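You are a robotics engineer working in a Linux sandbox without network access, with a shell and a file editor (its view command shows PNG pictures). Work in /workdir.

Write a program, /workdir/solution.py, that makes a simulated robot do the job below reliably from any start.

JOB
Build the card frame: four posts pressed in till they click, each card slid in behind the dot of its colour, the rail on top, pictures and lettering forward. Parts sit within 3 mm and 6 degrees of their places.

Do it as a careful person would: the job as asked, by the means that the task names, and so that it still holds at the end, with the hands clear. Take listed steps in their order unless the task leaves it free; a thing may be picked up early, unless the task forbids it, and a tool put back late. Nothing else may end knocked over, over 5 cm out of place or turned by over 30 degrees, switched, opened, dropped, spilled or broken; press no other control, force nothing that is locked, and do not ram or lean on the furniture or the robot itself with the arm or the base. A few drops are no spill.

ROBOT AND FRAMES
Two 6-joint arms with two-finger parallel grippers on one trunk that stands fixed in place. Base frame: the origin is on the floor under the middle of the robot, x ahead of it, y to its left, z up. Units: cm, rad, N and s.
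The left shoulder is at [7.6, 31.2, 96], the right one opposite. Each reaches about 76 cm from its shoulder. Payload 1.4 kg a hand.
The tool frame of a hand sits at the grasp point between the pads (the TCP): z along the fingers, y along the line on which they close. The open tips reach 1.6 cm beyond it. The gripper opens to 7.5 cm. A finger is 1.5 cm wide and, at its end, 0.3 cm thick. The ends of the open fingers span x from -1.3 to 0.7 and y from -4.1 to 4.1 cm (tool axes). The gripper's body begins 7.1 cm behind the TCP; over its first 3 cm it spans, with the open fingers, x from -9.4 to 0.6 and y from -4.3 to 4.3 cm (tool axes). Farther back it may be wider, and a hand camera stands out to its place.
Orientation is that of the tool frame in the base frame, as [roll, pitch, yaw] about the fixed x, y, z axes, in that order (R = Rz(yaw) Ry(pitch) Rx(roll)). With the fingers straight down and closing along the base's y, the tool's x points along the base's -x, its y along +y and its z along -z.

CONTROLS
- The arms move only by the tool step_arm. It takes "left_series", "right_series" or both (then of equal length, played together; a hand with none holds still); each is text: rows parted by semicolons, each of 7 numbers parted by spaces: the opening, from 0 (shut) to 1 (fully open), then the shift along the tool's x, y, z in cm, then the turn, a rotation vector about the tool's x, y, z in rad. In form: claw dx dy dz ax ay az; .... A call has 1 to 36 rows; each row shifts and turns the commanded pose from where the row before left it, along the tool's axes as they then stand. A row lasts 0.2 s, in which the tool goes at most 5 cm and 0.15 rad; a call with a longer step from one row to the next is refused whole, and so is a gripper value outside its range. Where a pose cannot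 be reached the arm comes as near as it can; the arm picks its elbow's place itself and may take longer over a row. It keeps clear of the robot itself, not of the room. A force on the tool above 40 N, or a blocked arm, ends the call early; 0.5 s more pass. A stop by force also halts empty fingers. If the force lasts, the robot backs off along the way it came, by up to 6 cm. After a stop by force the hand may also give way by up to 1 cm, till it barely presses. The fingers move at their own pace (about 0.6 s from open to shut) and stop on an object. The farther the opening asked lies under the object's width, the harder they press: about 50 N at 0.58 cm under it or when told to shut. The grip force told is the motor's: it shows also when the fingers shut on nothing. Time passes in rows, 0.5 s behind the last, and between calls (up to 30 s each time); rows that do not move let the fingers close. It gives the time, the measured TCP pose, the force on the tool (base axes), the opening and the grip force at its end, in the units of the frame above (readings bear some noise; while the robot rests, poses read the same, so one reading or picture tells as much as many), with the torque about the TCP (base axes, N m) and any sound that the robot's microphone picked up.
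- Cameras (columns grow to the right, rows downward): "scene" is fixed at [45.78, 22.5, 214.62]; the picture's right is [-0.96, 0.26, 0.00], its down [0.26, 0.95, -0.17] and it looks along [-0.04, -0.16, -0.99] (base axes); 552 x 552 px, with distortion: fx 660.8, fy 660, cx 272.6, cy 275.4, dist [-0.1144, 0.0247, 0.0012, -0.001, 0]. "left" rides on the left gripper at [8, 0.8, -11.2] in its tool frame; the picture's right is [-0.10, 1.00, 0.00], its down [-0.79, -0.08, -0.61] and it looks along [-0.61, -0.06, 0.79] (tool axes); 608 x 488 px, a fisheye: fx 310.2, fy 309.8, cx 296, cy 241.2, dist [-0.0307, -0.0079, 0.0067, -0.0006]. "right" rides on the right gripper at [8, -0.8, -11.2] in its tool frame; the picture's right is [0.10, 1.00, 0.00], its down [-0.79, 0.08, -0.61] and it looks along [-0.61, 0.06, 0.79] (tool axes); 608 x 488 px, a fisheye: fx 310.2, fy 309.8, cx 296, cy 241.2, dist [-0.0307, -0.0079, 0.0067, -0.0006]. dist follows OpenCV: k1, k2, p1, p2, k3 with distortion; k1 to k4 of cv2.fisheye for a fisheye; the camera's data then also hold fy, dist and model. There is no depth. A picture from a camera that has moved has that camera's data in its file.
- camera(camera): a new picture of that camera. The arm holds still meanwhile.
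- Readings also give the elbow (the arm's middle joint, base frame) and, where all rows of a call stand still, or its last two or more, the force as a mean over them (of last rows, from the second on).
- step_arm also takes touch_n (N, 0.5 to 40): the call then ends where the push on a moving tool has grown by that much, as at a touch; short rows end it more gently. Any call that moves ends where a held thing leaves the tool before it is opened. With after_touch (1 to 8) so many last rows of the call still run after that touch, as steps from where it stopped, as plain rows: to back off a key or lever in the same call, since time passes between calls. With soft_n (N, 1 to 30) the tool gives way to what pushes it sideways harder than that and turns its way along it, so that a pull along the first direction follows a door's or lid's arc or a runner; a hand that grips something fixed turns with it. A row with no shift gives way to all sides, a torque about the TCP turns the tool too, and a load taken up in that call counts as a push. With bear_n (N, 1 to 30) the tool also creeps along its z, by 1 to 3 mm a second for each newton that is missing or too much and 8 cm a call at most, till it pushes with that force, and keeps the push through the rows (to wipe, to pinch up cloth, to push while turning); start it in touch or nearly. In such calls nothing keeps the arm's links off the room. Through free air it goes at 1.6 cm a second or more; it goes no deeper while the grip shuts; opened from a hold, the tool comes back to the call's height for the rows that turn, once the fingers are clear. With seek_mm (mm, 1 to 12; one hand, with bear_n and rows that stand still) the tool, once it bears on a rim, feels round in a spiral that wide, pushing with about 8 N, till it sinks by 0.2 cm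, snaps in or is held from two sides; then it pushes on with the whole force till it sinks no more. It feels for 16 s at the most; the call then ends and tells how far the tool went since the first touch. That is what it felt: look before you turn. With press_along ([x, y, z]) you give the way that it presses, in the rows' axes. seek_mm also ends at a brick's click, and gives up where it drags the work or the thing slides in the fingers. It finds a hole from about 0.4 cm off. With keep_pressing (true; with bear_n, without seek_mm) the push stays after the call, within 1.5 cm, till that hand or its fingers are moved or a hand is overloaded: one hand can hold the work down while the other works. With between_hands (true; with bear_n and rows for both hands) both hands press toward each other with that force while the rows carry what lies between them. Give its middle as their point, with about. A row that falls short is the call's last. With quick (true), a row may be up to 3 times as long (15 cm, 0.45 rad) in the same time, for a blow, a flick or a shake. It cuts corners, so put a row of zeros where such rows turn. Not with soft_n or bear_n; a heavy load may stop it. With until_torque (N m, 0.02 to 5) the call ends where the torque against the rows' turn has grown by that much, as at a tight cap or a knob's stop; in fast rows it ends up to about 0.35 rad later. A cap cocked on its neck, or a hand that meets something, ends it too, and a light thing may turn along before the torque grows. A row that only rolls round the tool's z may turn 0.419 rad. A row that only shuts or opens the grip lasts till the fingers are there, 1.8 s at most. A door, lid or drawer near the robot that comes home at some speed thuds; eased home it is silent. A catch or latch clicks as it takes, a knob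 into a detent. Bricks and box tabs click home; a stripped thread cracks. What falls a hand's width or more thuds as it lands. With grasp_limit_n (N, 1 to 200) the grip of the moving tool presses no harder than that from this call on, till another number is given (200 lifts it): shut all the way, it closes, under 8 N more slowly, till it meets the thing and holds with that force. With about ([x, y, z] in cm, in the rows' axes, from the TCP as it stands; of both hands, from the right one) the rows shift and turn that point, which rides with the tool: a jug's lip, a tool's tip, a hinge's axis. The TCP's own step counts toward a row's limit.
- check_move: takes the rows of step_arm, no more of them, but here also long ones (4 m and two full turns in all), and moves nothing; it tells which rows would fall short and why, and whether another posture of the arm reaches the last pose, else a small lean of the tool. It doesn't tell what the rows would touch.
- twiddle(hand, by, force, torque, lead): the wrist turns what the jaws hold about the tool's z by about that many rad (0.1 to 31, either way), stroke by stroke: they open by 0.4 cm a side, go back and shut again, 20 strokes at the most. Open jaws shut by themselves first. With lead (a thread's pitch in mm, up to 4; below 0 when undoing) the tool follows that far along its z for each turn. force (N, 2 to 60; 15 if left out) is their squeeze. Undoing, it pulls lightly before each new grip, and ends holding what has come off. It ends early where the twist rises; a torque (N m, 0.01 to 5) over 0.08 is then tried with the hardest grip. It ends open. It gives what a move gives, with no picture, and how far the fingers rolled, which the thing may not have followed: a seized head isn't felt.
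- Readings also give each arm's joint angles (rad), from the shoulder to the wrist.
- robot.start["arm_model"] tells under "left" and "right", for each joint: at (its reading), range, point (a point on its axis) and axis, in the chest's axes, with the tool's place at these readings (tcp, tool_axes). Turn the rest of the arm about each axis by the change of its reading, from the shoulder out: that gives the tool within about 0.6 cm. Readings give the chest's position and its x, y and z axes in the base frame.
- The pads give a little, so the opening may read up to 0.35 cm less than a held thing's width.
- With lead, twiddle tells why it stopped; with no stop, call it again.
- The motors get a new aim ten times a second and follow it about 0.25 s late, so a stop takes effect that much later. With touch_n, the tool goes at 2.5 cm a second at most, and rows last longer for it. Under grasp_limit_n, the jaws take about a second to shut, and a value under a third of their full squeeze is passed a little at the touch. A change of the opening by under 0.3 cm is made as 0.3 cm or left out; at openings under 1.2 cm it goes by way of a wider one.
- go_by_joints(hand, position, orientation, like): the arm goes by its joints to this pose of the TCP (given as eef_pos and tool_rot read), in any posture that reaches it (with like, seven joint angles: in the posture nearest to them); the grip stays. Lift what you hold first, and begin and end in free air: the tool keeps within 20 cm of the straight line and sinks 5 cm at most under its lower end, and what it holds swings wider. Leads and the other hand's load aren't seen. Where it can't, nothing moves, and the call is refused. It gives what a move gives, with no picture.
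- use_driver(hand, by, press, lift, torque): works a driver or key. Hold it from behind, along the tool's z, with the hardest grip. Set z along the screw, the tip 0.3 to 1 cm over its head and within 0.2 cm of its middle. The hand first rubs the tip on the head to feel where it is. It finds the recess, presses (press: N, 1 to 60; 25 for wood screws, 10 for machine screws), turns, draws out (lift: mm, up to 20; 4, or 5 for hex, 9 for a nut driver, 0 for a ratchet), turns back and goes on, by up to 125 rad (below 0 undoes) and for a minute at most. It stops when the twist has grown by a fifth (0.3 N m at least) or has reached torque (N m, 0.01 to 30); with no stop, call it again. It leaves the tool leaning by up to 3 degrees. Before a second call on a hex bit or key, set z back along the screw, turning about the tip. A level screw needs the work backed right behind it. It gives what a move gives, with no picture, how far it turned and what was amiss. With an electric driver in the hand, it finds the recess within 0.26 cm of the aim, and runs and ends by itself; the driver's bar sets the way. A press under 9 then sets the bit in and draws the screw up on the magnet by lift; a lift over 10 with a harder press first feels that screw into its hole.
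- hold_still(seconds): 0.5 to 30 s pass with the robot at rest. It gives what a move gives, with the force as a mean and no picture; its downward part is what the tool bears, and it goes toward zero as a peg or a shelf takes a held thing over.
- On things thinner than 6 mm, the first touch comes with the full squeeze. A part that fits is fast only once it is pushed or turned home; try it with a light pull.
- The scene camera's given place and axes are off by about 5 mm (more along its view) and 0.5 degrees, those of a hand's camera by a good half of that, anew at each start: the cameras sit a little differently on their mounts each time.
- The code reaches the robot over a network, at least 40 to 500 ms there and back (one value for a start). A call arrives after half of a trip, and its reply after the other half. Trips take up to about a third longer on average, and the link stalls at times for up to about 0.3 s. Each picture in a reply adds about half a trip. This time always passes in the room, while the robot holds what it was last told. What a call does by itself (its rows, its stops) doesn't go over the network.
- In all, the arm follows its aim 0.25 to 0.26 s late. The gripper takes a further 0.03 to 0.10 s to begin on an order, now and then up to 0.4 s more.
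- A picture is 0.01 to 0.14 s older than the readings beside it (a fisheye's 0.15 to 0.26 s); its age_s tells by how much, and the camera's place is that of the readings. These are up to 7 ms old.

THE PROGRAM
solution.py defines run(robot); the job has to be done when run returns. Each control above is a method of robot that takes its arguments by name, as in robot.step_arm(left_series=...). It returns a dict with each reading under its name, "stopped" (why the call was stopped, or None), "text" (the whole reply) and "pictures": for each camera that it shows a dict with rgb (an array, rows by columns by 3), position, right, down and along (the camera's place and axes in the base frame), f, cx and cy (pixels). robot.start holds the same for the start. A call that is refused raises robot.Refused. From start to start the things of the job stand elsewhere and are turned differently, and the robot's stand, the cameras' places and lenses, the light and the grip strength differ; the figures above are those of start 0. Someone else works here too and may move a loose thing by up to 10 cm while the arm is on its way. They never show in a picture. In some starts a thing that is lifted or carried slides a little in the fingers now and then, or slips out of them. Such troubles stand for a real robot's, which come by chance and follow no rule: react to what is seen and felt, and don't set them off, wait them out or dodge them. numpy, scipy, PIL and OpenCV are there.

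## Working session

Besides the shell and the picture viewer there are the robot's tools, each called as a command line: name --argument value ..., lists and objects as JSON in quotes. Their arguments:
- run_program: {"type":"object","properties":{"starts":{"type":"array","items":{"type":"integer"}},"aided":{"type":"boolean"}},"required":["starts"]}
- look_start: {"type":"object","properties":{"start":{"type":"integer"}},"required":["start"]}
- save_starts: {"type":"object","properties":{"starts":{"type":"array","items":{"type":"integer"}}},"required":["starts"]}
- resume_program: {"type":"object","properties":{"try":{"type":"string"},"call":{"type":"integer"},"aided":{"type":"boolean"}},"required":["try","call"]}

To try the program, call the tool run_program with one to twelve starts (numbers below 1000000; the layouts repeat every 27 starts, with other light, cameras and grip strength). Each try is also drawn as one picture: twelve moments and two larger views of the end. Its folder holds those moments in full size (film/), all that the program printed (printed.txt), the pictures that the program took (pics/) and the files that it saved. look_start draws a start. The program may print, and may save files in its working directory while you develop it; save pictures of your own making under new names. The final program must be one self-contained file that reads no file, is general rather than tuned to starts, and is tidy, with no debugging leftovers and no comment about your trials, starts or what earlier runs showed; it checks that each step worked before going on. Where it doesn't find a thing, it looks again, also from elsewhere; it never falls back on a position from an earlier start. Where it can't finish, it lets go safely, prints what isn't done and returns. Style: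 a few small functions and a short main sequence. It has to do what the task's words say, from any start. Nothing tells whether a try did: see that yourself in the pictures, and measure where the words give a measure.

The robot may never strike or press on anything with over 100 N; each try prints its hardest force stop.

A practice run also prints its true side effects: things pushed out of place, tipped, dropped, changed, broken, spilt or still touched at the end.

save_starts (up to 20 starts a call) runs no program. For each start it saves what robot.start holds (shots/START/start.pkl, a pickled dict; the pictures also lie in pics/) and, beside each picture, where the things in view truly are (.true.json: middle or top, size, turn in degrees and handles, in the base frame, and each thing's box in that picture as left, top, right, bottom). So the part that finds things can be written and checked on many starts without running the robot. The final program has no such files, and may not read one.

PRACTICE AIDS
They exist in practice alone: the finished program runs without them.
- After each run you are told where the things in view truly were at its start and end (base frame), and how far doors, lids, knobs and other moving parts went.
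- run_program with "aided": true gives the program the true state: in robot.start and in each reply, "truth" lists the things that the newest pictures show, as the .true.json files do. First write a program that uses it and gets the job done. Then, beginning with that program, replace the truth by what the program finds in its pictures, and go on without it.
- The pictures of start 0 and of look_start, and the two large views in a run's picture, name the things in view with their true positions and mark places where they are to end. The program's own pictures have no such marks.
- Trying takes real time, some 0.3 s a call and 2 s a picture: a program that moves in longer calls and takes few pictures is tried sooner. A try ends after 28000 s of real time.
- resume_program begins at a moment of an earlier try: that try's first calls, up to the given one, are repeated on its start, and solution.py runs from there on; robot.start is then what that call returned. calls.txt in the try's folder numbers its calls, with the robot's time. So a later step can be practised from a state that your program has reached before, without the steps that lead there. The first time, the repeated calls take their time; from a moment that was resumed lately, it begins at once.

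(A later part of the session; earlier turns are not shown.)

```bash
cd /workdir && cat geo.py mod.py see.py
```

```text
import collections
import itertools

import cv2
import numpy as np
from scipy.spatial import ConvexHull
from scipy.spatial.transform import Rotation

def log(*a): print(*a, file=open('log.txt', 'a'), flush=True)  # DEV
np.set_printoptions(precision=2, suppress=True, linewidth=200)  # DEV
# ---------------------------------------------------------------- poses (cm, degrees)


def pose(at=(0, 0, 0), turn=(0, 0, 0)):
    """A 4x4 pose from a position and a rotation vector; many of them from arrays of these."""
    at, turn = np.broadcast_arrays(at, np.radians(turn))
    m = np.zeros(at.shape[:-1] + (4, 4))
    m[..., :3, :3] = Rotation.from_rotvec(turn.reshape(-1, 3).copy()).as_matrix().reshape(at.shape + (3,))
    m[..., :3, 3], m[..., 3, 3] = at, 1
    return m


def vector(m):
    """Position and rotation vector of a pose, in one array."""
    return np.r_[m[:3, 3], Rotation.from_matrix(m[:3, :3]).as_rotvec(degrees=True)]


def moved(m, points):
    """The points as one pose, or each of many poses, places them."""
    shift = m[:3, 3] if m.ndim == 2 else m[..., None, :3, 3]
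    return np.asarray(points, float) @ np.swapaxes(m[..., :3, :3], -1, -2) + shift


def twist(a, b):
    """The shift and turn, in the base frame's axes, that lead from pose a to pose b."""
    return np.r_[b[:3, 3] - a[:3, 3], vector(b @ inverse(a))[3:]]


def twisted(m, t):
    out = pose(turn=t[3:]) @ m
    out[..., :3, 3] = m[..., :3, 3] + t[:3]
    return out


def alike(a, b):
    """Whether two poses differ by less than about half a centimetre and ten degrees."""
    return norm(twist(a, b) / np.repeat((0.5, 10), 3)) < 1


def raised(m, height):
    return pose(np.multiply.outer(height, (0, 0, 1))) @ m


def unit(v):
    return v / (norm(v)[..., None] + 1e-12)


def norm(v):
    return np.linalg.norm(v, axis=-1)


def dot(a, b):
    return (a * b).sum(-1)


def product(*axes):
    return np.array(list(itertools.product(*axes)), float)


inverse = np.linalg.inv

# ---------------------------------------------------------------- shapes

DARK, WOOD, RED, GREEN, BLUE, BRASS, PAINT, GREY, HOLE, ANY = range(10)


class Solid:
    """A convex piece: its face planes, and points on its edges with the normals of the faces that meet there."""

    def __init__(self, corners, stuff, edged=True, rounding=0.0):
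        self.corners, self.stuff, self.rounding = np.array(corners, float), stuff, rounding
        self.planes = np.unique(ConvexHull(self.corners).equations.round(5) + 0.0, axis=0)
        on = abs(self.corners @ self.planes[:, :3].T + self.planes[:, 3]) < 1e-3
        edges = []
        for i, j in itertools.combinations(range(len(self.planes)) if edged else (), 2):
            ends = self.corners[on[:, i] & on[:, j]]
            if len(ends) == 2:
                count = int(7 * norm(ends[1] - ends[0]) ** 0.6)
                edges += [[p, self.planes[i, :3], self.planes[j, :3]] for p in np.linspace(*ends, count + 2)[1:-1]]
        self.edges = np.array(edges).reshape(-1, 3, 3)


def box(x, y, z, stuff, **options):
    return Solid(product(*[s if np.ndim(s) else (-s, s) for s in (x, y, z)]), stuff, **options)


class Mark:
    """A flat mark that faces up: points on its rim, each with the face's normal and the way out of the mark."""

    def __init__(self, at, size, stuff):
        self.at, self.stuff, self.rounding = np.array(at, float), stuff, 0.0
        if np.ndim(size):
            ways = [(np.array(w), np.array(w)[[1, 0, 2]]) for w in ((1, 0, 0), (-1, 0, 0), (0, 1, 0), (0, -1, 0))]
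            rim = [((out + s * along) * (*size, 0), out) for out, along in ways for s in (-0.5, 0, 0.5)]
        else:
            ways = [np.array([np.cos(a), np.sin(a), 0]) for a in np.arange(20) * np.pi / 10]
            rim = [(size * out, out) for out in ways]
        self.edges = np.array([[self.at + p, (0, 0, 1), out] for p, out in rim], float)


class Thing:
    """A rigid thing in a tree of things. `slack` tells how far its pose may be off, along and about its own axes."""

    def __init__(self, name, parent, local, slack, solids=(), marks=(), lies=((0, 0, 0),)):
        self.name, self.parent, self.local = name, parent, local
        self.slack, self.solids, self.marks = slack, list(solids), list(marks)
        self.lies, self.seats = pose(turn=lies), []     # how it can lie on the table, and what it may drop into
        corners = np.vstack([s.corners for s in solids] or [np.zeros(3)])
        self.low, self.high = corners.min(0), corners.max(0)
        self.middle, self.half = (self.low + self.high) / 2, (self.high - self.low) / 2

    @property
    def world(self):
        return self.local if self.parent is None else self.parent.world @ self.local

    @world.setter
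    def world(self, m):
        self.local = m if self.parent is None else inverse(self.parent.world) @ m

    def line(self):
        """This thing and all that carry it."""
        return [self] + (self.parent.line() if self.parent else [])

    def skin(self):
        """Points all over the box that holds the thing."""
        grid = product(*[np.linspace(a, b, int((b - a) / 1.6) + 2) for a, b in zip(self.low, self.high)])
        return grid[((grid == self.low) | (grid == self.high)).any(1)]

    def distance(self, points):
        """At least how far these points lie outside that box."""
        return (abs(moved(inverse(self.world), points) - self.middle) - self.half).max(-1)

    def depth(self, points):
        """How deep these points lie in the thing's solids."""
        local = moved(inverse(self.world), points)
        return -np.min([(local @ s.planes[:, :3].T + s.planes[:, 3]).max(-1) for s in self.solids], 0)
from geo import *

TABLE = 75.0
PITCH = 8.4
SOCKETS, BAYS = PITCH * np.array([-1.5, -0.5, 0.5, 1.5]), PITCH * np.array([-1, 0, 1])
POST_SEATS = [(x, y, 2.2) for y in (-5, 5) for x in (-2.8, 2.8)]
CARD_SEATS = [(1.2, -6, 1.0), (-1.2, 0, 1.0), (1.2, 6, 1.0)]
DECK, POST_HEIGHT, TENON, PIN, CARD_HEIGHT = 2.2, 10.4, 1.1, 1.2, 10.2

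NOWHERE = pose((0, 0, 1000))
FIXED = (0, 0, 0, 0, 0, 0)
SEATED = (0.02, 0.02, 0.02, 0.3, 0.3, 0.5)
HALF_TURN = pose(turn=(0, 0, 180))


def make_base():
    marks = [Mark((x, -2.2, DECK + 0.03), 0.8, PAINT) for x in BAYS] + [Mark((x, 0, DECK), (0.43, 0.62), HOLE) for x in SOCKETS]
    return Thing("base", None, NOWHERE, FIXED, [box(15, 3.5, (0, DECK), DARK, rounding=0.17)], marks)


def make_rail():
    marks = [Mark((x, 0, 1.7), 0.3, HOLE) for x in SOCKETS]
    solids = [box(15, 1.2, (0, 1.7), DARK, rounding=0.05)]
    return Thing("rail", None, NOWHERE, FIXED, solids, marks, [(0, 0, 0), (90, 0, 0)])


def make_post(holder, seat):
    section = [(0.42, 0), (1, 0), (1, POST_HEIGHT), (0.68, POST_HEIGHT), (0.42, POST_HEIGHT - 0.8)]
    cheeks = [Solid([(x, side * y, z) for x in (-0.85, 0.85) for y, z in section], WOOD) for side in (-1, 1)]
    pin = box(0.25, 0.25, (POST_HEIGHT, POST_HEIGHT + PIN), BRASS, edged=False)
    rest = [box(0.4, 0.42, (0, POST_HEIGHT), WOOD, edged=False), box(0.35, 0.45, (-TENON, 0), WOOD, edged=False), pin]
    return Thing("post", holder, pose(seat), SEATED, cheeks + rest, lies=[(-90, 0, 0), (0, 90, 0)])


def make_card(holder, seat):
    solids = [box(3.7, 0.35, (0, CARD_HEIGHT), PAINT, rounding=0.06)]
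    return Thing("card", holder, pose(seat), SEATED, solids, lies=[(90, 0, 0)])


def make_holder(name, plate, seats, collar):
    """A plate (half length, half width, height) with a collar of that measure round each seat."""
    collars = [box((x - collar[0], x + collar[0]), (y - collar[1], y + collar[1]), (plate[2], collar[2]), WOOD)
               for x, y, _ in seats]
    return Thing(name, None, NOWHERE, FIXED, [box(*plate[:2], (0, plate[2]), WOOD, rounding=0.1)] + collars)


def make_finger(hand, side):
    tip = [(x, y, 1.6) for x in (0.65, -0.35) for y in (0, 0.3)]
    knee = [(x, y, -1.1) for x in (0.65, -2.8) for y in (0, 0.75)]
    root = [(x, y, -6.2) for x in (0.65, -8) for y in (0.45, 3)]
    return Thing("finger", hand, np.eye(4), FIXED, [Solid(np.array(tip + knee) * (1, side, 1), GREY),
                                                    Solid(np.array(knee + root) * (1, side, 1), GREY, edged=False)])


def make_hand():
    body = [box((-9.4, 0.7), 4.3, (-8, -6.2), GREY, edged=False), box((-9.4, 1), 5.5, (-14, -8), GREY, edged=False)]
    return Thing("hand", None, np.eye(4), (0.6, 0.6, 0.6, 2, 2, 2), body)


def make_trunk():
    """The plate that carries the arms, and their shoulders."""
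    spans = [((-10, 17.5), 44, (70, 88)), ((0, 12.5), (23, 37), (70, 100.5)), ((0, 12.5), (-37, -23), (70, 100.5))]
    return [Thing("trunk", None, np.eye(4), FIXED, [box(*span, GREY, edged=False)]) for span in spans]


def on_table(thing, shift=0.2, turn=0.7):
    """The slack of a thing that may have slid on the table by that much."""
    upward = abs(thing.world[2, :3]) > 0.7
    return np.r_[~upward * shift, upward * turn] if lies_flat(thing) else np.repeat((shift, 2 * turn), 3)


def in_grip(load, shift, turn):
    """The slack of a load that may have slid between the pads by that much."""
    across = abs(load.local[1, :3]) > 0.7
    return np.r_[np.where(across, 0.04, shift), np.where(across, turn, 0.3)]


def lowered(thing, m):
    """These poses, shifted up or down till the thing touches the table."""
    return raised(m, TABLE - moved(m, thing.skin())[..., 2].min(-1))


def resting(thing, m):
    """The pose nearest to this one in which the thing lies flat on the table."""
    up = m[:3, :3] @ np.round(m[2, :3] / 1.4)
    return lowered(thing, twisted(m, np.r_[0, 0, 0, np.degrees(np.cross(up, (0, 0, 1)))]))


def lies_flat(thing):
    return moved(thing.world - resting(thing, thing.world), thing.middle)[2] < 0.25


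def overlap(thing, m, others):
    """How deep the thing would reach into the table or the others, in each of these poses."""
    body = thing.skin()[thing.depth(moved(thing.world, thing.skin())) > -0.05]
    points = moved(m, body)
    return np.max([TABLE - points[..., 2]] + [t.depth(points) for t in others], 0).max(-1)


def propped(thing, m, others):
    """A level pose, lifted and pitched as little as it takes for the thing to lie on the others under it."""
    middle, across = moved(m, thing.middle), np.cross(m[:3, thing.half.argmax()], (0, 0, 1))
    lifts, pitches = product(np.arange(0, 3, 0.2), np.arange(-4, 4.1, 0.4) * 19 / thing.half.max()).T
    poses = raised(pose(middle, np.outer(pitches, across)) @ pose(-middle) @ m, lifts)
    return poses[np.argmin(lifts + 0.001 * abs(pitches) + 9 * (overlap(thing, poses, others) > 0.1))]
from mod import *

# ---------------------------------------------------------------- pictures

HUES = {DARK: (-35, 13, 0.1), WOOD: (-62, 12, 0.1), RED: (-5, 14, 0.3), GREEN: (-138, 28, 0.15),
        BLUE: (120, 28, 0.15), BRASS: (-70, 14, 0.4)}    # hue, its spread, least saturation


def camera_pose(picture):
    m = pose(picture["position"])
    m[:3, :3] = Rotation.from_matrix(np.array([picture[k] for k in ("right", "down", "along")]).T).as_matrix()
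    return m


class View:
    """A picture, with the thing that stands for its camera, and with its colours divided by those of `white`."""

    def __init__(self, picture, camera, white=1):
        self.data, self.camera, self.f, self.screens = picture, camera, picture["f"], []
        self.rgb = np.asarray(picture["rgb"])[:, :, :3].astype(np.float32) / np.float32(white)

    def table_colour(self):
        spots = moved(inverse(self.camera.world), np.mgrid[30:56, -60:60, TABLE:TABLE + 1].reshape(3, -1).T)
        seen = self.read(spots[None, self.shows(spots)])[0] if self.shows(spots).sum() > 100 else self.rgb.reshape(-1, 3)
        seen = seen[seen.max(1) <= max(250, np.median(seen.max(1)))]
        return np.median(seen[seen[:, 2] >= np.percentile(seen[:, 2], 60)], axis=0)

    def pixels(self, points):
        x, y, z = np.moveaxis(points, -1, 0)
        k = self.data["dist"]
        if self.data["model"] == "fisheye":
            r = np.hypot(x, y) + 1e-9
            t = np.minimum(np.arctan2(r, z), 1.3)
            s = t * np.polyval([k[3], k[2], k[1], k[0], 1], t * t) / r
            u, v = x * s, y * s
        else:
            x, y = x / z, y / z
            r2 = np.minimum(x * x + y * y, 1)
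            s = np.polyval([k[4], k[1], k[0], 1], r2)
            u = x * s + 2 * k[2] * x * y + k[3] * (r2 + 2 * x * x)
            v = y * s + 2 * k[3] * x * y + k[2] * (r2 + 2 * y * y)
        return np.stack([self.f * u + self.data["cx"], self.data["fy"] * v + self.data["cy"]], -1)

    def shows(self, points):
        uv = self.pixels(points)
        inside = (uv > 5).all(-1) & (uv < np.array(self.rgb.shape[1::-1]) - 6).all(-1)
        return inside & (unit(points)[..., 2] > 0.55)

    def read(self, points):
        """The colours at a grid of points (rows x columns x 3, in the camera's frame)."""
        return cv2.remap(self.rgb, self.pixels(points).astype(np.float32), None, cv2.INTER_CUBIC,
                         borderMode=cv2.BORDER_REPLICATE)


def likeness(colours):
    """How well each colour fits each kind of stuff, from 0 to 1; the stuff is the last axis."""
    r, g, b = np.moveaxis(np.log(np.maximum(colours, 0) + 0.03), -1, 0)
    hue, saturation = np.degrees(np.arctan2(b - g, r - g)), np.hypot(b - g, r - g)
    out = [np.exp(-0.5 * (((hue - h + 180) % 360 - 180) / spread) ** 2) * np.clip(saturation / least - 0.7, 0, 1)
           for h, spread, least in HUES.values()]
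    grey = np.clip(-2 * g - 0.8, 0, 1) * np.clip(2 - 5 * saturation, 0, 1)
    return np.stack(out + [np.max(out[RED:BLUE + 1], 0), grey, np.clip(-2 * g - 1.6, 0, 1), 0 * g], -1)


def cast(solids, rays):
    """Distance to, and index of, the first of these (solid, pose) that each ray from the origin meets."""
    depth, first = np.full(len(rays), np.inf), np.full(len(rays), -1)
    for i, (solid, m) in enumerate(solids):
        normals = solid.planes[:, :3] @ m[:3, :3].T
        slope = normals @ rays.T + 1e-12
        t = (normals @ m[:3, 3] - solid.planes[:, 3])[:, None] / slope
        near = np.where(slope < 0, t, 0).max(0)
        hit = (near < np.where(slope > 0, t, np.inf).min(0)) & (near < depth)
        depth[hit], first[hit] = near[hit], i
    return depth, first


class Outline:
    """The edges of the things as a view should show them, and where it does show edges like them."""

    def __init__(self, view, things, reach, only=None):
        eye = inverse(view.camera.world)
        rows, solids = [np.zeros((0, 13))], list(view.screens)
        for n, thing in enumerate(things):
            m = eye @ thing.world
            solids += [(s, m) for s in thing.solids]
            for piece in thing.solids + thing.marks if only is None or only in thing.line() else ():
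                p, a, b = moved(m, piece.edges[:, 0]), *np.moveaxis(piece.edges[:, 1:] @ m[:3, :3].T, 1, 0)
                ray, along, mark = unit(p), unit(np.cross(a, b)), isinstance(piece, Mark)
                keep = dot(a, ray) < -0.3 if mark else np.minimum(dot(a, ray), dot(b, ray)) < 0
                out = unit(np.cross(along, ray))
                out *= np.sign(dot(out, b if mark else a + b))[:, None]
                keep &= abs(dot(along, ray)) < 0.97
                inset = piece.rounding * np.maximum(dot(a + b, out) - 1, 0)
                sharp = 2 * mark + (dot(a, b) < 0.5) * (not mark)
                rows.append(np.c_[p, out, piece.edges[:, 0], np.tile([n, piece.stuff], (len(p), 1)), sharp, inset][keep])
        rows = np.vstack(rows)
        rows = rows[view.shows(rows[:, :3])]
        rows = rows[cast(solids, unit(rows[:, :3]))[0] > norm(rows[:, :3]) - 0.08]
        ray, out, far, stuff = unit(rows[:, :3]), rows[:, 3:6], norm(rows[:, :3]), rows[:, 10].astype(int)
        stuffs = np.array([s.stuff for s, _ in solids] + [ANY])
        inner = stuffs[cast(solids, unit(ray - 2 / view.f * out))[1]]
        beyond, outer = cast(solids, unit(ray + 2 / view.f * out))
        outer, mark = stuffs[outer], rows[:, 11] == 2
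        keep = (beyond > far - 0.7) & (mark | (inner == stuff)) & ((outer != stuff) | (rows[:, 11] == 1))
        self.point, self.out, self.local = (rows[:, :3] - out * rows[:, 12:])[keep], out[keep], rows[keep, 6:9]
        self.thing, self.stuff, self.behind = rows[keep, 9].astype(int), stuff[keep], outer[keep]
        self.things, self.view, self.counts = things, view, np.where(self.stuff == self.behind, 0.1, 1)
        self.offset, self.weight = self.search(reach) if keep.any() else np.zeros((2, 0, 3))

    def search(self, reach):
        """For each edge point the three likeliest edges across it: their offsets (pixels) and weights."""
        s = np.arange(-reach - 2.5, reach + 2.6, 0.5)
        ray, n = unit(self.point), np.arange(len(self.point))[:, None]
        across = ray[:, None] + s[:, None] * self.out[:, None] / self.view.f
        colours = sum(self.view.read(across + k * np.cross(ray, self.out)[:, None] / self.view.f) for k in (-1, 0, 1)) / 3
        slope = norm(colours[:, 4:] - colours[:, :-4])[:, 2:-2]
        before, at, after = slope[:, :-2], slope[:, 1:-1], slope[:, 2:]
        inside, outside = colours[:, 1:-9], colours[:, 9:-1]
        contrast = np.clip(at / (norm(inside) + norm(outside) + 0.2) * 16 - 0.2, 0, 1)
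        weight = contrast * ((at > before) & (at >= after))
        best = np.argsort(-weight, axis=1)[:, :min(8, reach)]
        before, at, after, weight = before[n, best], at[n, best], after[n, best], weight[n, best]
        own, other = likeness(inside[n, best]), likeness(outside[n, best])
        stuff, behind, k = self.stuff[:, None], self.behind[:, None], np.arange(best.shape[1])
        fits = np.where(behind == ANY, 1 - 0.9 * other[n, k, stuff], 0.2 + 0.8 * np.sqrt(other[n, k, behind]))
        weight = weight * (0.03 + np.sqrt(own[n, k, stuff])) * np.where(behind == stuff, 0.4, 1) * fits
        offset = s[5:-5][best] + 0.25 * (after - before) / np.maximum(2 * at - before - after, 1e-9)
        best = np.argsort(-weight, axis=1)[:, :3]
        return offset[n, best], weight[n, best]

    def slopes(self, node):
        """How many pixels each edge point moves across its edge as the node shifts or turns."""
        m = inverse(self.view.camera.world) @ node.world
        out = self.out * (self.view.f / norm(self.point))[:, None]
        share = np.array([node in t.line() for t in self.things], float)[self.thing] - (node in self.view.camera.line())
        return share[:, None] * np.c_[out @ m[:3, :3], np.radians(np.cross(self.point - m[:3, 3], out) @ m[:3, :3])]

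    def found(self):
        """For each edge point, from 0 to 1, whether the picture shows its edge right there."""
        return (np.minimum(2.5 * self.weight, 1) * np.exp(-self.offset ** 2 / 3)).max(1, initial=0)

    def agreement(self, *things):
        """Which share of these things' edges the picture bears out, silhouettes counting most, and of how many."""
        counts = self.counts * np.isin(self.thing, [self.things.index(t) for t in things])
        share = counts * norm(self.point) ** -1.5
        return self.found() @ share / (share.sum() + 1e-9), counts.sum()


def solve(slopes, offset, weight, prior, start, blurs):
    """Move from start to the parameters (in units of their slack) that best lay the edges on the picture's."""
    x = start
    for blur in blurs:
        pull = weight * np.exp(-0.5 * ((offset - (slopes @ x)[:, None]) / blur) ** 2)
        total = pull.sum(1) + 0.15
        pull = pull / total[:, None] / (4 * blur ** 2)
        x = np.linalg.solve(slopes.T @ (slopes * pull.sum(1)[:, None]) + np.eye(len(x)),
                            slopes.T @ (pull * offset).sum(1) - prior)
    return np.log(total).sum() / 4 - 0.5 * ((x + prior) ** 2).sum(), x


def fit(views, things, free, reaches, starts=1, only=None):
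    """Adjust the poses of the free things, each within its slack, till the model's edges lie on the pictures'."""
    first, slack = [t.local for t in free], np.concatenate([t.slack for t in free])
    chance = np.random.default_rng(0)
    for reach in reaches:
        lines = [Outline(view, things, reach, only) for view in views]
        slopes = np.vstack([np.hstack([o.slopes(t) for t in free]) for o in lines]) * slack
        offset, weight = np.vstack([o.offset for o in lines]), np.vstack([o.weight for o in lines])
        prior = np.concatenate([vector(inverse(m) @ t.local) for m, t in zip(first, free)])
        prior = np.divide(prior, slack, out=0 * prior, where=slack > 0)
        finest = max(reach / 10, 0.6)
        tries = [(0 * prior, np.geomspace(blur, finest, 10)) for blur in (reach / 2, finest)]
        tries += [(chance.normal(size=len(prior)), np.geomspace(reach / 4, finest, 8)) for _ in range(starts - 1)]
        x = max((solve(slopes, offset, weight, prior, *t) for t in tries), key=lambda result: result[0])[1]
        for thing, step in zip(free, (x * slack).reshape(-1, 6)):
            thing.local = thing.local @ pose(step[:3], step[3:])
        starts = 1
```

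```bash
cd /workdir && cat find.py kin.py arm.py
```

```text
from see import *

# ---------------------------------------------------------------- finding things

CELL = 0.25
GRID = np.moveaxis(np.mgrid[18:76:CELL, -72:72:CELL], 0, -1)


def family(thing, things):
    return [t for t in things if thing in t.line()]


def from_above(view, height):
    """The view's colours on a level plane over the table, as a map; black where it does not show."""
    points = moved(inverse(view.camera.world), np.dstack([GRID, np.full(GRID.shape[:2], TABLE + height)]))
    return view.read(points) * view.shows(points)[..., None]


def blobs(view, half, height, stuff):
    """Where rectangles of this stuff and half size lie at that height: the four likeliest poses on the table."""
    colours = from_above(view, height)
    share = likeness(colours)[..., stuff] * np.clip(4 - 4 * colours[..., 1] / (0.7 if stuff == DARK else 1.3), 0, 1)
    span = int((norm(half) + 1) / CELL)
    cells, scores = np.moveaxis(np.mgrid[-span:span + 1, -span:span + 1], 0, -1) * CELL, []
    for yaw in range(0, 180, 4):
        outside = (abs(cells @ pose(turn=(0, 0, yaw))[:2, :2]) - half).max(-1)
        inner, ring = outside < 0, (outside > 0.25) & (outside < 1.25)
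        scores.append(cv2.filter2D(np.sqrt(share), -1, inner / inner.sum() - ring / ring.sum()))
    score, yaws, found = np.max(scores, 0), 4 * np.argmax(scores, 0), []
    for _ in range(4):
        best = np.unravel_index(score.argmax(), score.shape)
        found.append(pose((*GRID[best], TABLE), (0, 0, yaws[best])))
        score[norm(GRID - GRID[best]) < 4] = -1
    return found


def agreement(views, things, thing):
    """How well the views bear out a thing and what it carries, from 0 to 1; less where little of them shows."""
    shares, counts = np.transpose([Outline(v, things, 3, thing).agreement(*family(thing, things)) for v in views])
    weights = np.minimum(counts / 50, 1)
    return shares @ weights / max(weights.sum(), 1)


def support(lines, thing, slack):
    """How well outlines bear out a thing's place, by the edges that would tell a move like the slack; 1 if none."""
    telling = np.concatenate([np.minimum(norm(o.slopes(thing) * slack), 30) * o.counts for o in lines])
    return (np.concatenate([o.found() for o in lines]) @ telling + 30) / (telling.sum() + 30)


def one_off(views, things, thing):
    """Holes repeat along the base and the rail: the shift by one hole that suits the views much better, if any."""
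    here, steps, scores = thing.local, (0, -PITCH, PITCH) if thing.half[0] > PITCH else (0,), []
    for step in steps:
        thing.local = here @ pose((step, 0, 0))
        lines = [Outline(view, things, 3, thing) for view in views]
        scores.append(sum((o.found() - 0.45) @ o.counts for o in lines) - 35 * bool(step))
    thing.local = here
    if np.argmax(scores): log("STRAY alias", thing.name, np.array(scores))  # DEV
    return steps[np.argmax(scores)]


def reverse(views, things, thing):
    """The ends of a lying post look much alike: turn its model end for end if the views show the tenon there."""
    def wooden():
        seen = [colour for view in views for xs, ys in (((-0.35, 0.35), (-0.35, 0.35)), ((-0.3, 0.3), (-0.45, 0.45)))
                for colour in colours(view, things, thing, xs, ys, (-0.9, -0.6, -0.3))]
        return (sum(likeness(colour)[WOOD] for colour in seen) + 1.2) / (len(seen) + 2)

    if thing.name != "post" or thing.parent is not None:
        return False
    here, score, middle = thing.local, wooden(), np.array([0, 0, POST_HEIGHT / 2])
    thing.local = here @ pose(middle, 180 * np.round(here[2, :3])) @ pose(-middle)
    log("ends %.2f %.2f" % (score, wooden()))  # DEV
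    if wooden() < score + 0.1:
        thing.local = here
    return thing.local is not here


def guesses(view, thing, others):
    """Where the view suggests that a thing lies, in any way that it can: on the table or, if fallen, on others."""
    for lie, lift in itertools.product(thing.lies, (0, DECK) if thing.name in ("post", "rail") else (0,)):
        lie = lowered(thing, lie @ pose(-thing.middle))
        top, half = moved(lie, thing.solids[0].corners)[:, 2].max() - TABLE, abs(lie[:2, :3]) @ thing.half
        for spot in blobs(view, half, top + lift, thing.solids[0].stuff):
            for level in raised(spot @ [np.eye(4), HALF_TURN] @ lie, -TABLE):
                if not lift:
                    yield level
                elif overlap(thing, level, others) > 0.3:
                    yield propped(thing, level, others)


def find(views, thing, things):
    """Search the views for a thing, in its seats and on the table; if it is there, put its model there."""
    results, heading = [(0.68, thing.parent, thing.local)], thing.world[:3, 0]
    others = [t for t in things if thing not in t.line()]
    for parent, local in thing.seats + [(None, m) for view in views for m in guesses(view, thing, others)]:
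        thing.parent, thing.local = parent, local
        thing.slack = (0.1, 0.1, 0.6, 2, 2, 1) if parent else on_table(thing, 0.5, 2)
        fit(views, things, [thing], (6, 3), starts=4, only=thing)
        if parent:
            results.append((agreement(views, things, thing) + 0.15, parent, thing.local))
        elif all(t.distance(moved(thing.world, thing.middle)) > 0 for t in others):
            doubt = 0.15 * (overlap(thing, thing.world, others) > 0.4) + 0.05 * (not lies_flat(thing))
            results.append((agreement(views, things, thing) - doubt, None, thing.local))
    log("find", thing.name, np.sort([r[0] for r in results])[:-7:-1])  # DEV
    best = int(np.argmax([result[0] for result in results]))
    _, thing.parent, thing.local = results[best]
    if thing.name == "rail" and thing.world[:3, 0] @ heading < 0:      # its ends look alike, and do not swap in a fall
        thing.local = thing.local @ HALF_TURN
    reverse(views, things, thing)
    thing.slack = SEATED if thing.parent else on_table(thing)
    return best > 0


def hold(views, things, load):
    """How well the views bear out a load's pose, by those of its edges that would tell a slide."""
    lines = [Outline(view, things, 3, load) for view in views]
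    telling = np.concatenate([np.minimum(norm(o.slopes(load) * in_grip(load, 1, 8)), 8) * o.counts for o in lines])
    return np.concatenate([o.found() for o in lines]) @ telling / (telling.sum() + 20)


def search_grip(views, things, load):
    """Try whether the load has slid in the fingers: straight down, and if that does not fit, turned as well."""
    held, down = load.local, unit(-load.parent.world[2, :3] * (1, 0, 1))
    results = [(hold(views, things, load) + 0.15, held)]
    for turn in (0, -12, 12, -26, 26):
        for drop in (0, 0.9, 1.8, 2.7, 3.6):
            load.local, load.slack = pose(drop * down, (0, turn, 0)) @ held, in_grip(load, 0.7, 6)
            fit(views, things, [load], (14, 6, 3), starts=3, only=load)
            results.append((hold(views, things, load), load.local))
        score, load.local = max(results, key=lambda result: result[0])
        if score > 0.6:
            break
    load.slack = in_grip(load, 0.3, 3)
    log("hold %.2f %.2f %d" % (results[0][0] - 0.15, score, len(results)), *(["SLID", vector(load.local @ inverse(held))] if load.local is not held else []))  # DEV
    return load.local is not held


def colours(view, things, thing, xs, ys, zs):
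    """The colours at those points of a grid on the thing which the view shows unhidden."""
    eye = inverse(view.camera.world)
    points = moved(eye @ thing.world, product(xs, ys, zs))
    depth = cast(view.screens + [(s, eye @ t.world) for t in things for s in t.solids], unit(points))[0]
    return list(view.read(points[None])[0][view.shows(points) & (depth > norm(points) - 0.1)])


def bare_table(view):
    """A map of where the view shows nothing but table."""
    top = from_above(view, 0)
    bare = (top.max(-1) < 1.25 * top.min(-1)) & (top[..., 1] > 0.5)
    return cv2.blur(bare.astype(np.float32), (13, 13)) > 0.9
from geo import *

# ---------------------------------------------------------------- kinematics

LINKS = [((0, 0, 0), 2), ((2, 0, 0), 1), ((0, 0, 26.4), 1), ((24.5, 0, 6), 1), ((0, 0, -7.4), 0), ((0, 0, 0), 2)]
FLANGE = pose((-4.4, 0, -16.63), (0, 180, 0))
LOWEST, HIGHEST = np.array([-100, -88, -66, -178, -88, -118]), np.array([100, 118, 85, -2, 88, 118])
STIFFNESS = np.array([140, 140, 140, 17.5, 17.5, 17.5])     # N cm per degree
FRICTION = np.array([0.22, 0.8, 0.5, 0.35, 0.3, 0.25])      # degrees by which a joint trails its order


def forward(shoulder, q):
    """The tool's pose and the Jacobian for one or many sets of six joint angles."""
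    m, points, axes = pose(shoulder), [], []
    for (offset, axis), angle in zip(LINKS, np.moveaxis(q, -1, 0)):
        m = m @ pose(offset, np.multiply.outer(angle, np.eye(3)[axis]))
        points.append(m[..., :3, 3])
        axes.append(m[..., :3, axis])
    m = m @ FLANGE
    return m, np.moveaxis(np.concatenate([np.radians(np.cross(axes, m[..., :3, 3] - points)), axes], -1), 0, -1)


def joints(shoulder, m):
    """Joint angles for one or many tool poses, and the room left to the arm's limits (about degrees)."""
    x, y, z, at = np.moveaxis(m[..., :3, :], -1, 0)
    wrist = at - 4.4 * x - 16.63 * z - shoulder
    radial = unit(wrist * (1, 1, 0))
    across = np.cross((0, 0, 1), radial)
    pitch = np.arctan2(-dot(z, radial), -z[..., 2])
    r, h = dot(wrist, radial) - 2 + 7.4 * np.sin(pitch), wrist[..., 2] + 7.4 * np.cos(pitch)
    span, upper, lower = np.hypot(r, h), 26.4, np.hypot(24.5, 6)
    q2 = np.arctan2(r, h) - np.arccos(np.clip((upper ** 2 + span ** 2 - lower ** 2) / (2 * upper * span), -1, 1))
    q3 = np.arccos(np.clip((span ** 2 - upper ** 2 - lower ** 2) / (2 * upper * lower), -1, 1)) - np.arctan2(24.5, 6)
    q = np.degrees(np.stack([np.arctan2(wrist[..., 1], wrist[..., 0]), q2, q3, pitch - q2 - q3,
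                             np.arcsin(np.clip(dot(z, across), -1, 1)),
                             np.arctan2(-dot(x, across), dot(y, across))], -1))
    room = np.minimum(np.delete(q - LOWEST, 2, -1).min(-1), (HIGHEST - q).min(-1))
    return q, np.minimum(room, 4 * (upper + lower - span))


def tool(at, yaw=0, tilt=0):
    """Fingers down, turned by yaw, then tilted; a positive tilt lowers the camera's side."""
    return pose(at, (0, 0, yaw)) @ pose(turn=(0, 180 - tilt, 0))
from kin import *
from see import *

# ---------------------------------------------------------------- arms


class Setback(Exception):
    """A step did not go as planned."""


def covariance(a, b):
    """How alike the readings' errors are in two sets of sightings (their ages, joint angles and Jacobians)."""
    apart = ((a[1][:, None] - b[1]) ** 2).sum(-1)[:, None, :, None]
    near, recent = np.exp(-apart / 5000), np.exp(-abs(a[0][:, None] - b[0])[:, None, :, None] / 2 - apart / 500)
    in_joints = np.einsum("aik,bjk->aibj", a[2], b[2]) * (2 + 0.3 * near + 0.04 * recent)
    in_room = np.diag([0.5, 0.5, 0.1, 0.1, 0.1, 0.2])[:, None] * (1 + 0.1 * near + 0.02 * recent)
    return (in_joints + in_room).reshape(6 * len(a[0]), -1)


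class Arm:
    """One arm. Its `hand` is where the tool truly is: the readings, corrected by what its camera has shown."""

    def __init__(self, robot, side):
        self.robot, self.side, self.outward = robot, side, 1 if side == "left" else -1
        self.shoulder = np.add(robot.start["chest position"], (6, 30 * self.outward, 0))
        self.hand, self.load, self.clicked, self.sightings = make_hand(), None, False, []
        self.fingers = [make_finger(self.hand, side) for side in (-1, 1)]
        self.note(robot.start)
        self.order, self.opening, self.sag, self.bias = self.q.copy(), self.width, np.zeros(6), np.zeros(6)
        picture = robot.start["pictures"][side]
        self.camera = Thing("camera", self.hand, inverse(self.hand.world) @ camera_pose(picture), (0.3,) * 6)
        self.white = View(picture, self.camera).table_colour()
        fit([View(picture, self.camera, self.white)], [self.hand] + self.fingers, [self.camera], (12, 4, 3))

    def note(self, reply):
        m = pose(reply[self.side + "_eef_pos"])
        m[:3, :3] = Rotation.from_euler("xyz", reply[self.side + "_tool_rot"]).as_matrix()
        self.q, self.width = joints(self.shoulder, m)[0], reply[self.side + "_grip_width"]
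        self.clicked |= "snap" in reply["text"]
        self.force = np.array(reply[self.side + "_ft_force"])  # DEV
        extra = [l for l in reply["text"].splitlines() if not l.startswith(("time_s", "left_", "right_", "chest", "left joints", "right joints"))]  # DEV
        self.time = reply["time_s"]  # DEV
        if extra and self.sightings: log("TEXT", extra)  # DEV
        self.hand.world = twisted(m, self.error(self.q))
        for finger, side in zip(self.fingers, (-1, 1)):
            finger.local = pose((0, side * self.width / 2, 0))

    def view(self):
        return View(self.robot.camera(camera=self.side)["pictures"][self.side], self.camera, self.white)

    def screens(self):
        """The hand's own solids, placed in its camera's frame."""
        return [(s, inverse(self.camera.world) @ t.world) for t in [self.hand] + self.fingers for s in t.solids]

    def error(self, q):
        """How far the tool truly lies from where it is read, regressed on the sightings."""
        if not self.sightings:
            return np.zeros(6)
        return covariance((np.zeros(1), q[None], forward(self.shoulder, q[None])[1]), self.known) @ self.weights

    def learn(self):
        """Take the hand's present pose, as fitted to a picture, for a sighting."""
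        self.sightings = [(self.q, twist(forward(self.shoulder, self.q)[0], self.hand.world))] + self.sightings[:50]
        qs, errors = map(np.array, zip(*self.sightings))
        self.known, self.bias = (np.arange(len(qs)), qs, forward(self.shoulder, qs)[1]), errors.mean(0)
        self.weights = np.linalg.solve(covariance(self.known, self.known) + 1e-5 * np.eye(errors.size), errors.ravel())

    def room(self, poses):
        """How far the arm stays from its limits (about degrees) with the tool truly at these poses."""
        return joints(self.shoulder, twisted(poses, -self.bias))[1]

    def aim(self, goal):
        """The joint readings at which the tool will truly be at the goal."""
        q = joints(self.shoulder, goal)[0]
        for _ in range(3):
            q = joints(self.shoulder, twisted(goal, -self.error(q)))[0]
        return q

    def drive(self, orders, speed=4.0, **options):
        """Run through these joint orders, at most `speed` cm a row."""
        path = [self.order]
        for order in np.clip(orders, LOWEST, HIGHEST):
            steps = forward(self.shoulder, np.linspace(path[-1], order, 4))[1] @ (order - path[-1])
            size = (norm(steps.reshape(-1, 2, 3)) / (speed, min(7, 3 * speed))).max()
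            path += list(np.linspace(path[-1], order, int(size) + 2)[1:])
        poses = forward(self.shoulder, np.array(path))[0]
        steps = [vector(m) for m in inverse(poses[:-1]) @ poses[1:]]
        rows = [" ".join(f"{v:.5f}" for v in (min(self.opening / 7.5, 1), *s[:3], *np.radians(s[3:]))) for s in steps]
        for i in range(0, len(rows), 36):
            reply = self.robot.step_arm(**{self.side + "_series": ";".join(rows[i:i + 36])}, **options)
            self.note(reply)
            if reply["stopped"] or "out of reach" in reply["text"]:
                self.order = self.q.copy()
                raise Setback(f"the {self.side} arm was stopped ({reply['stopped'] or 'out of reach'})")
        self.order = path[-1]
        if self.slipped():
            raise Setback(f"the {self.load.name} has slipped out of the fingers")

    def slipped(self):
        return self.load is not None and self.width < abs(self.load.local[1, :3]) @ self.load.half

    def follow(self, qs, speed, **options):
        """Lead the joints through these readings, ordering them ahead by their sag and friction."""
        lag, orders = self.order - self.q - self.sag, []
        for a, b in zip([self.q] + qs, qs):
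            lag = np.clip(lag + 4 * (b - a), -FRICTION, FRICTION)
            orders.append(b + self.sag + lag)
        self.drive(orders, speed, **options)

    def move(self, goal, speed=2.0, lift=0.0, **options):
        """Go to the goal in a straight line, pulling up with the force `lift`."""
        start, way = self.hand.world, twist(self.hand.world, goal)
        count = int(norm(way[:3]) / 1.5 + norm(way[3:]) / 10) + 1
        qs = [self.aim(twisted(start, way * s)) for s in np.linspace(0, 1, count + 1)[1:]]
        self.follow([q + self.lead(q, lift) for q in qs], speed, **options)

    def hover(self, goal, gain):
        """Back off and come down to the goal, so that each joint trails its order alike every time; learn the rest."""
        q = self.aim(goal)
        down = self.aim(raised(goal, -1)) - q
        lag = np.where(abs(down) > 0.1, np.sign(down), 1) * FRICTION
        order, back = q + self.sag + lag, 3.3 * lag + 0.5 * down
        self.drive([order - s * back for s in (1, 1, 0.75, 0.5, 0.25, 0.1, 0)])
        self.sag += gain * np.clip(q - self.q, -1.5, 1.5)

    def align(self, goal, within):
        """Hover till the hand is right over the goal."""
        for _ in range(5):
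            log("miss", twist(goal, self.hand.world))  # DEV
            if norm(twist(goal, self.hand.world)[:3] * (1, 1, 0.5)) < within:
                return
            self.hover(goal, 0.9)
        raise Setback(f"the {self.side} hand does not get to its goal")

    def sink(self, depth):
        """Go on down from a hover."""
        self.drive([self.order + self.aim(raised(self.hand.world, -depth)) - self.q], 0.3)

    def grip(self, width):
        self.opening = width
        self.drive([self.order] * 2)

    def lead(self, q, force, point=(0, 0, 0)):
        """How far the soft joints have to be ordered beyond q for this upward force at a point of the tool."""
        m, jacobian = forward(self.shoulder, q)
        return np.r_[0, 0, np.degrees(force), np.cross(m[:3, :3] @ point, (0, 0, force))] @ jacobian / STIFFNESS

    def press(self, q, force):
        """Push the foot of the load down with this force, from the joint angles q."""
        self.drive([q + self.sag + self.lead(q, -force, moved(self.load.local, (0, 0, self.load.low[2])))], 1.0)
```

```bash
cd /workdir && cat plan.py
```

```text
from arm import *
from find import *

# ---------------------------------------------------------------- planning

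TRUNK = make_trunk()
FINGER = np.array([(x, y, z) for xs, y, z in (((0.65, -0.35), 0.3, 1.6), ((0.65, -1.6), 0.5, 0.2),
                                              ((0.65, -1.1, -2.9), 0.75, -1.2), ((0.65, -2.5, -5.6), 1.7, -3.5),
                                              ((0.65, -3, -6, -9.4), 2.5, -5.2)) for x in xs])
BODY = np.vstack([product(np.linspace(-9.4, 1, 6), np.linspace(-4.6, 4.6, 6), [-7]),
                  product(np.linspace(-9.4, 1, 5), np.linspace(-5.5, 5.5, 5), (-14, -9)),
                  product(np.linspace(4, 9.5, 4), np.linspace(-2.3, 2.3, 4), (-12.5, -9.5)),
                  product((-8, -1), (-3.5, 3.5), (-22, -18))])
PLAY = 2.3          # by how much the fingers open wider than a part
STAY = np.eye(4)[None]
FEASIBLE = 120      # a way that costs more than this is beyond the arm, or too close to something

# Grips: the tool's poses in a part's frame, their prices, and how far over them the fingers are clear of it; the
# part's width, the heights over its seat at which it has rims to pass, and the forces that push it home.
Grips = collections.namedtuple("Grips", "poses price above width rims forces clicks")
Way = collections.namedtuple("Way", "price arm part goal grasp above grips")


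def make_grips(width, top, yaws, spots, rims=(0,), forces=(), clicks=False):
    """Each spot has an offset and a height on the part, a price, and the tilts that the tool may have there."""
    rows = [(yaw, x, z, price, tilt) for yaw in yaws for x, z, price, tilts in spots for tilt in tilts]
    poses = np.array([pose(turn=(0, 0, yaw)) @ tool((-x, 0, z), 0, tilt) for yaw, x, z, _, tilt in rows])
    prices = np.array([price + min((tilt - 15) ** 2 / 40, abs(tilt - 15) / 2, 25) for *_, price, tilt in rows])
    return Grips(poses, prices, top + 2.3 - poses[:, 2, 3], width, rims, forces, clicks)


QUARTERS = (0, 90, 180, 270)
POST_GRIPS = make_grips(1.7, POST_HEIGHT, QUARTERS, [(0.2, 8, 0, range(-20, 66, 5))], [TENON], (12, 18, 24, 30, 35), True)
FALLEN_GRIPS = make_grips(1.7, POST_HEIGHT, QUARTERS, [(1, 8, 0, range(50, 121, 10)), (-1, 8, 0, range(-120, -49, 10))],
                          [TENON], (4,), True)
HANDLE_GRIPS = make_grips(1.7, POST_HEIGHT, QUARTERS, [(0.2, 4.5, 0, range(20, 61, 10)), (0.2, 8, 15, range(-10, 61, 10))])
CARD_GRIPS = make_grips(0.7, CARD_HEIGHT, (0, 180), [(0.3, 8.2, 0, range(-30, 26, 5)), (0.1, 9.2, 8, range(-45, 31, 5))],
                        [POST_HEIGHT + PIN, POST_HEIGHT], (3, 7))
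RAIL_GRIPS = make_grips(2.4, 1.7, (0, 180), [(x, 2.0, x * x / 2, range(-15, 41, 5)) for x in range(-8, 9, 2)], [PIN], (5, 12, 20))


def clearance(poses, points, things):
    """For each pose, how far these points of it stay from the table, the trunk and the things."""
    at = moved(poses, points)
    return np.min([at[..., 2] - TABLE] + [t.distance(at) for t in things + TRUNK], 0).min(-1)


def fingers(shut, opened):
    """Points on the fingers: on their inner faces when shut, and on their outer faces when opened."""
    one = np.vstack([FINGER * (1, 0, 1) + (0, shut / 2, 0), FINGER + (0, opened / 2, 0)])
    return np.vstack([one, one * (1, -1, 1)])


def outline_of(arm):
    """Points on the hand and its load, in the tool's frame."""
    load = [moved(arm.load.local, arm.load.skin())] if arm.load else []
    return np.vstack([BODY, fingers(*sorted((arm.opening, arm.width)))] + load)


def route(arm, goal, things, edge):
    """Joint angles that lead the hand and its load to the goal: over the things, and a load not past the edge."""
    points, things = outline_of(arm), [t for t in things if t is not arm.load]
    ends, best = np.array([arm.hand.world, goal]), (np.inf, None)
    inward = unit((arm.shoulder - ends[:, :3, 3]) * (1, 1, 0))
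    for up, pull in itertools.product((0, 4, 8, 12, 16, 20), (0, 5, 10, 16)):
        rise = np.maximum(ends[:, 2, 3].min() + up - ends[:, 2, 3], 0)[:, None] * (0, 0, 1)
        for early in (0.0, 0.5, 1.0) if pull and up else (1.0,):
            first, second = pose(early * rise) @ ends, pose(rise + pull * inward) @ ends
            poses = np.array([ends[0], first[0], second[0], second[1], first[1], ends[1]])
            price = up + pull + 20 * max(4 - arm.room(poses[1:-1]).min(), 0)
            price += 3 * max(edge - poses[1:-1, 0, 3].min(), 0) if arm.load else 0
            if price < best[0]:
                qs = joints(arm.shoulder, poses)[0]
                path = np.vstack([np.linspace(a, b, int(abs(b - a).max() / 2.5) + 2) for a, b in zip(qs, qs[1:])])
                path = forward(arm.shoulder, path)[0]
                gaps = clearance(path, points, things)
                wanted = (gaps[[0, -1]] + 0.25 * norm(path[:, None, :3, 3] - ends[:, :3, 3])).min(1) - 0.1
                price += 60 * max((np.minimum(wanted, 2) - gaps).max(), 0)
                best = min(best, (price, poses), key=lambda b: b[0])
    return [arm.aim(b) for a, b in zip(best[1], best[1][1:]) if not np.allclose(a, b)] or [arm.aim(goal)]


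def vantage(arm, worker, things):
    """A pose from which this arm, keeping to its own side, sees the other's load and what lies under it."""
    load, side = moved(worker.load.world, worker.load.skin()[::3]), arm.outward
    targets = np.vstack([load, load * (1, 1, 0) + (0, 0, TABLE + 4)])
    spots = product(range(-24, 1, 6), range(14, 43, 4), (90, 96, 102), (0, 20, 40, 60), (20, 40))
    poses = np.array([tool((*(load.mean(0)[:2] + (x, side * y)), z), -side * yaw, tilt) for x, y, z, yaw, tilt in spots])
    points = np.vstack([BODY, fingers(0, 7.5)])
    apart = (side * moved(poses, points)[..., 1]).min(1) - (side * moved(worker.hand.world, BODY)[:, 1]).max()
    poses = poses[(arm.room(poses) > 10) & (apart > 5) & (clearance(poses, points, things) > 3)]
    seen = moved(inverse(poses @ arm.camera.local), targets)
    free = cast(arm.screens(), unit(seen).reshape(-1, 3))[1].reshape(seen.shape[:2]) < 0
    worth = free * (unit(seen)[..., 2] > 0.7) * (abs(unit(seen)[..., 1]) < 0.6) / norm(seen)
    facing = 0.25 + abs(unit((poses @ arm.camera.local)[:, :3, 3] - load.mean(0)) @ worker.hand.world[:3, 1])
    return poses[(facing * worth[:, :len(load)].sum(1) * worth.sum(1)).argmax()] if len(poses) else None


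def strain(arm, stands, grips, lift, things):
    """What it costs the arm to hold a part at each of its stands, and lifted over them, by each grasp.

    Room for the hand is judged at the first stand, unless `things` is None."""
    poses = stands[:, None] @ grips.poses
    room = np.minimum(arm.room(poses), arm.room(raised(poses, lift)))
    price = 15 * np.maximum(7 - room, 0) + 0.3 * np.maximum(20 - room, 0) + 1000 * (poses[..., 2, 2] > -0.15)
    if things is None:
        return price
    pads = clearance(poses[0], fingers(grips.width, grips.width + PLAY), things)
    return price + 100 * np.maximum(0.9 - np.minimum(clearance(poses[0], BODY, things), pads + 0.7), 0)


def prices(bench, grips, parts, goals, before=STAY, after=STAY, roughly=False):
    """What it costs to bring a part to a goal, by shift, arm, part, goal and grasp.

    `before` holds shifts that the parts may get first, `after` such shifts of the goals.
    If `roughly`, what stands around the shifted places is left out of account."""
    def around(shifts, *gone):
        return None if roughly and shifts is not STAY else [t for t in bench.things if t not in gone]

    lift = np.maximum(grips.above, grips.rims[0] + 1)
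    picks = [[strain(a, before @ p.world, grips, lift if p.parent is bench.base else grips.above, around(before, p))
              for p in parts] for a in bench.arms]
    places = [[strain(a, after @ goal, grips, lift, around(after, *parts)) for goal in goals] for a in bench.arms]
    return np.moveaxis(np.array(picks)[:, :, None] + np.array(places)[:, None] + grips.price, 3, 0)


def cheapest(bench, grips, parts, goals):
    """The best way for one of the parts to one of the goals; after setbacks, more and more likely another."""
    table = prices(bench, grips, parts, goals)[0]
    whim = np.random.default_rng(bench.setbacks).uniform(0, 8 * min(bench.setbacks, 4), table.shape)
    a, p, g, n = np.unravel_index((table + whim).argmin(), table.shape)
    return Way(table[a, p, g, n], bench.arms[a], parts[p], goals[g], grips.poses[n], grips.above[n], grips)


def onward(bench, way, goals):
    """The best way to one of the goals for a part that is in the hand already."""
    held = way.grips._replace(poses=inverse(way.part.local)[None])
    others = [t for t in bench.things if t is not way.part]
    table = [strain(way.arm, goal[None], held, held.rims[0] + 1, others) for goal in goals]
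    return way._replace(price=np.min(table), goal=goals[np.argmin(table)])


def least(table):
    """For each shift the price of its best way, levelling off where that is out of the question anyway."""
    return 300 * np.log1p(table.reshape(len(table), -1).min(1) / 300)


def sliding(thing, steps):
    """The shifts that these steps on the table make: x, y and a turn about the thing's middle."""
    middle = moved(thing.world, thing.middle)
    return pose(middle + steps * (1, 1, 0), steps * (0, 0, 1)) @ pose(-middle)


def footprint(thing):
    points = moved(resting(thing, thing.world), thing.skin())
    return points[points[:, 2] < points[:, 2].min() + 0.3] * (1, 1, 0) + (0, 0, TABLE + 0.1)


def gaps(thing, moves, others):
    """How far the thing stays from the others after each of these moves."""
    points = moved(moves, footprint(thing))
    return np.min([t.distance(points) for t in others] + [np.full(points.shape[:2], 9)], 0).min(1)


def passable(thing, steps, others, nearest):
    """Which of the steps slide the thing past the others, no nearer the robot than told and not further back."""
    xs = moved(sliding(thing, steps), footprint(thing))[..., 0]
    along = [gaps(thing, sliding(thing, s * steps), others) for s in (0.25, 0.5, 0.75, 1)]
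    free = np.all([gap >= min(gap[0] + s, 1.5) for gap, s in zip(along, (0, 0.3, 0.6, 1))], 0)
    return free & (xs.min(1) >= nearest) & (xs.max(1) <= xs[0].max() + 0.5) | ~steps.any(1)
```

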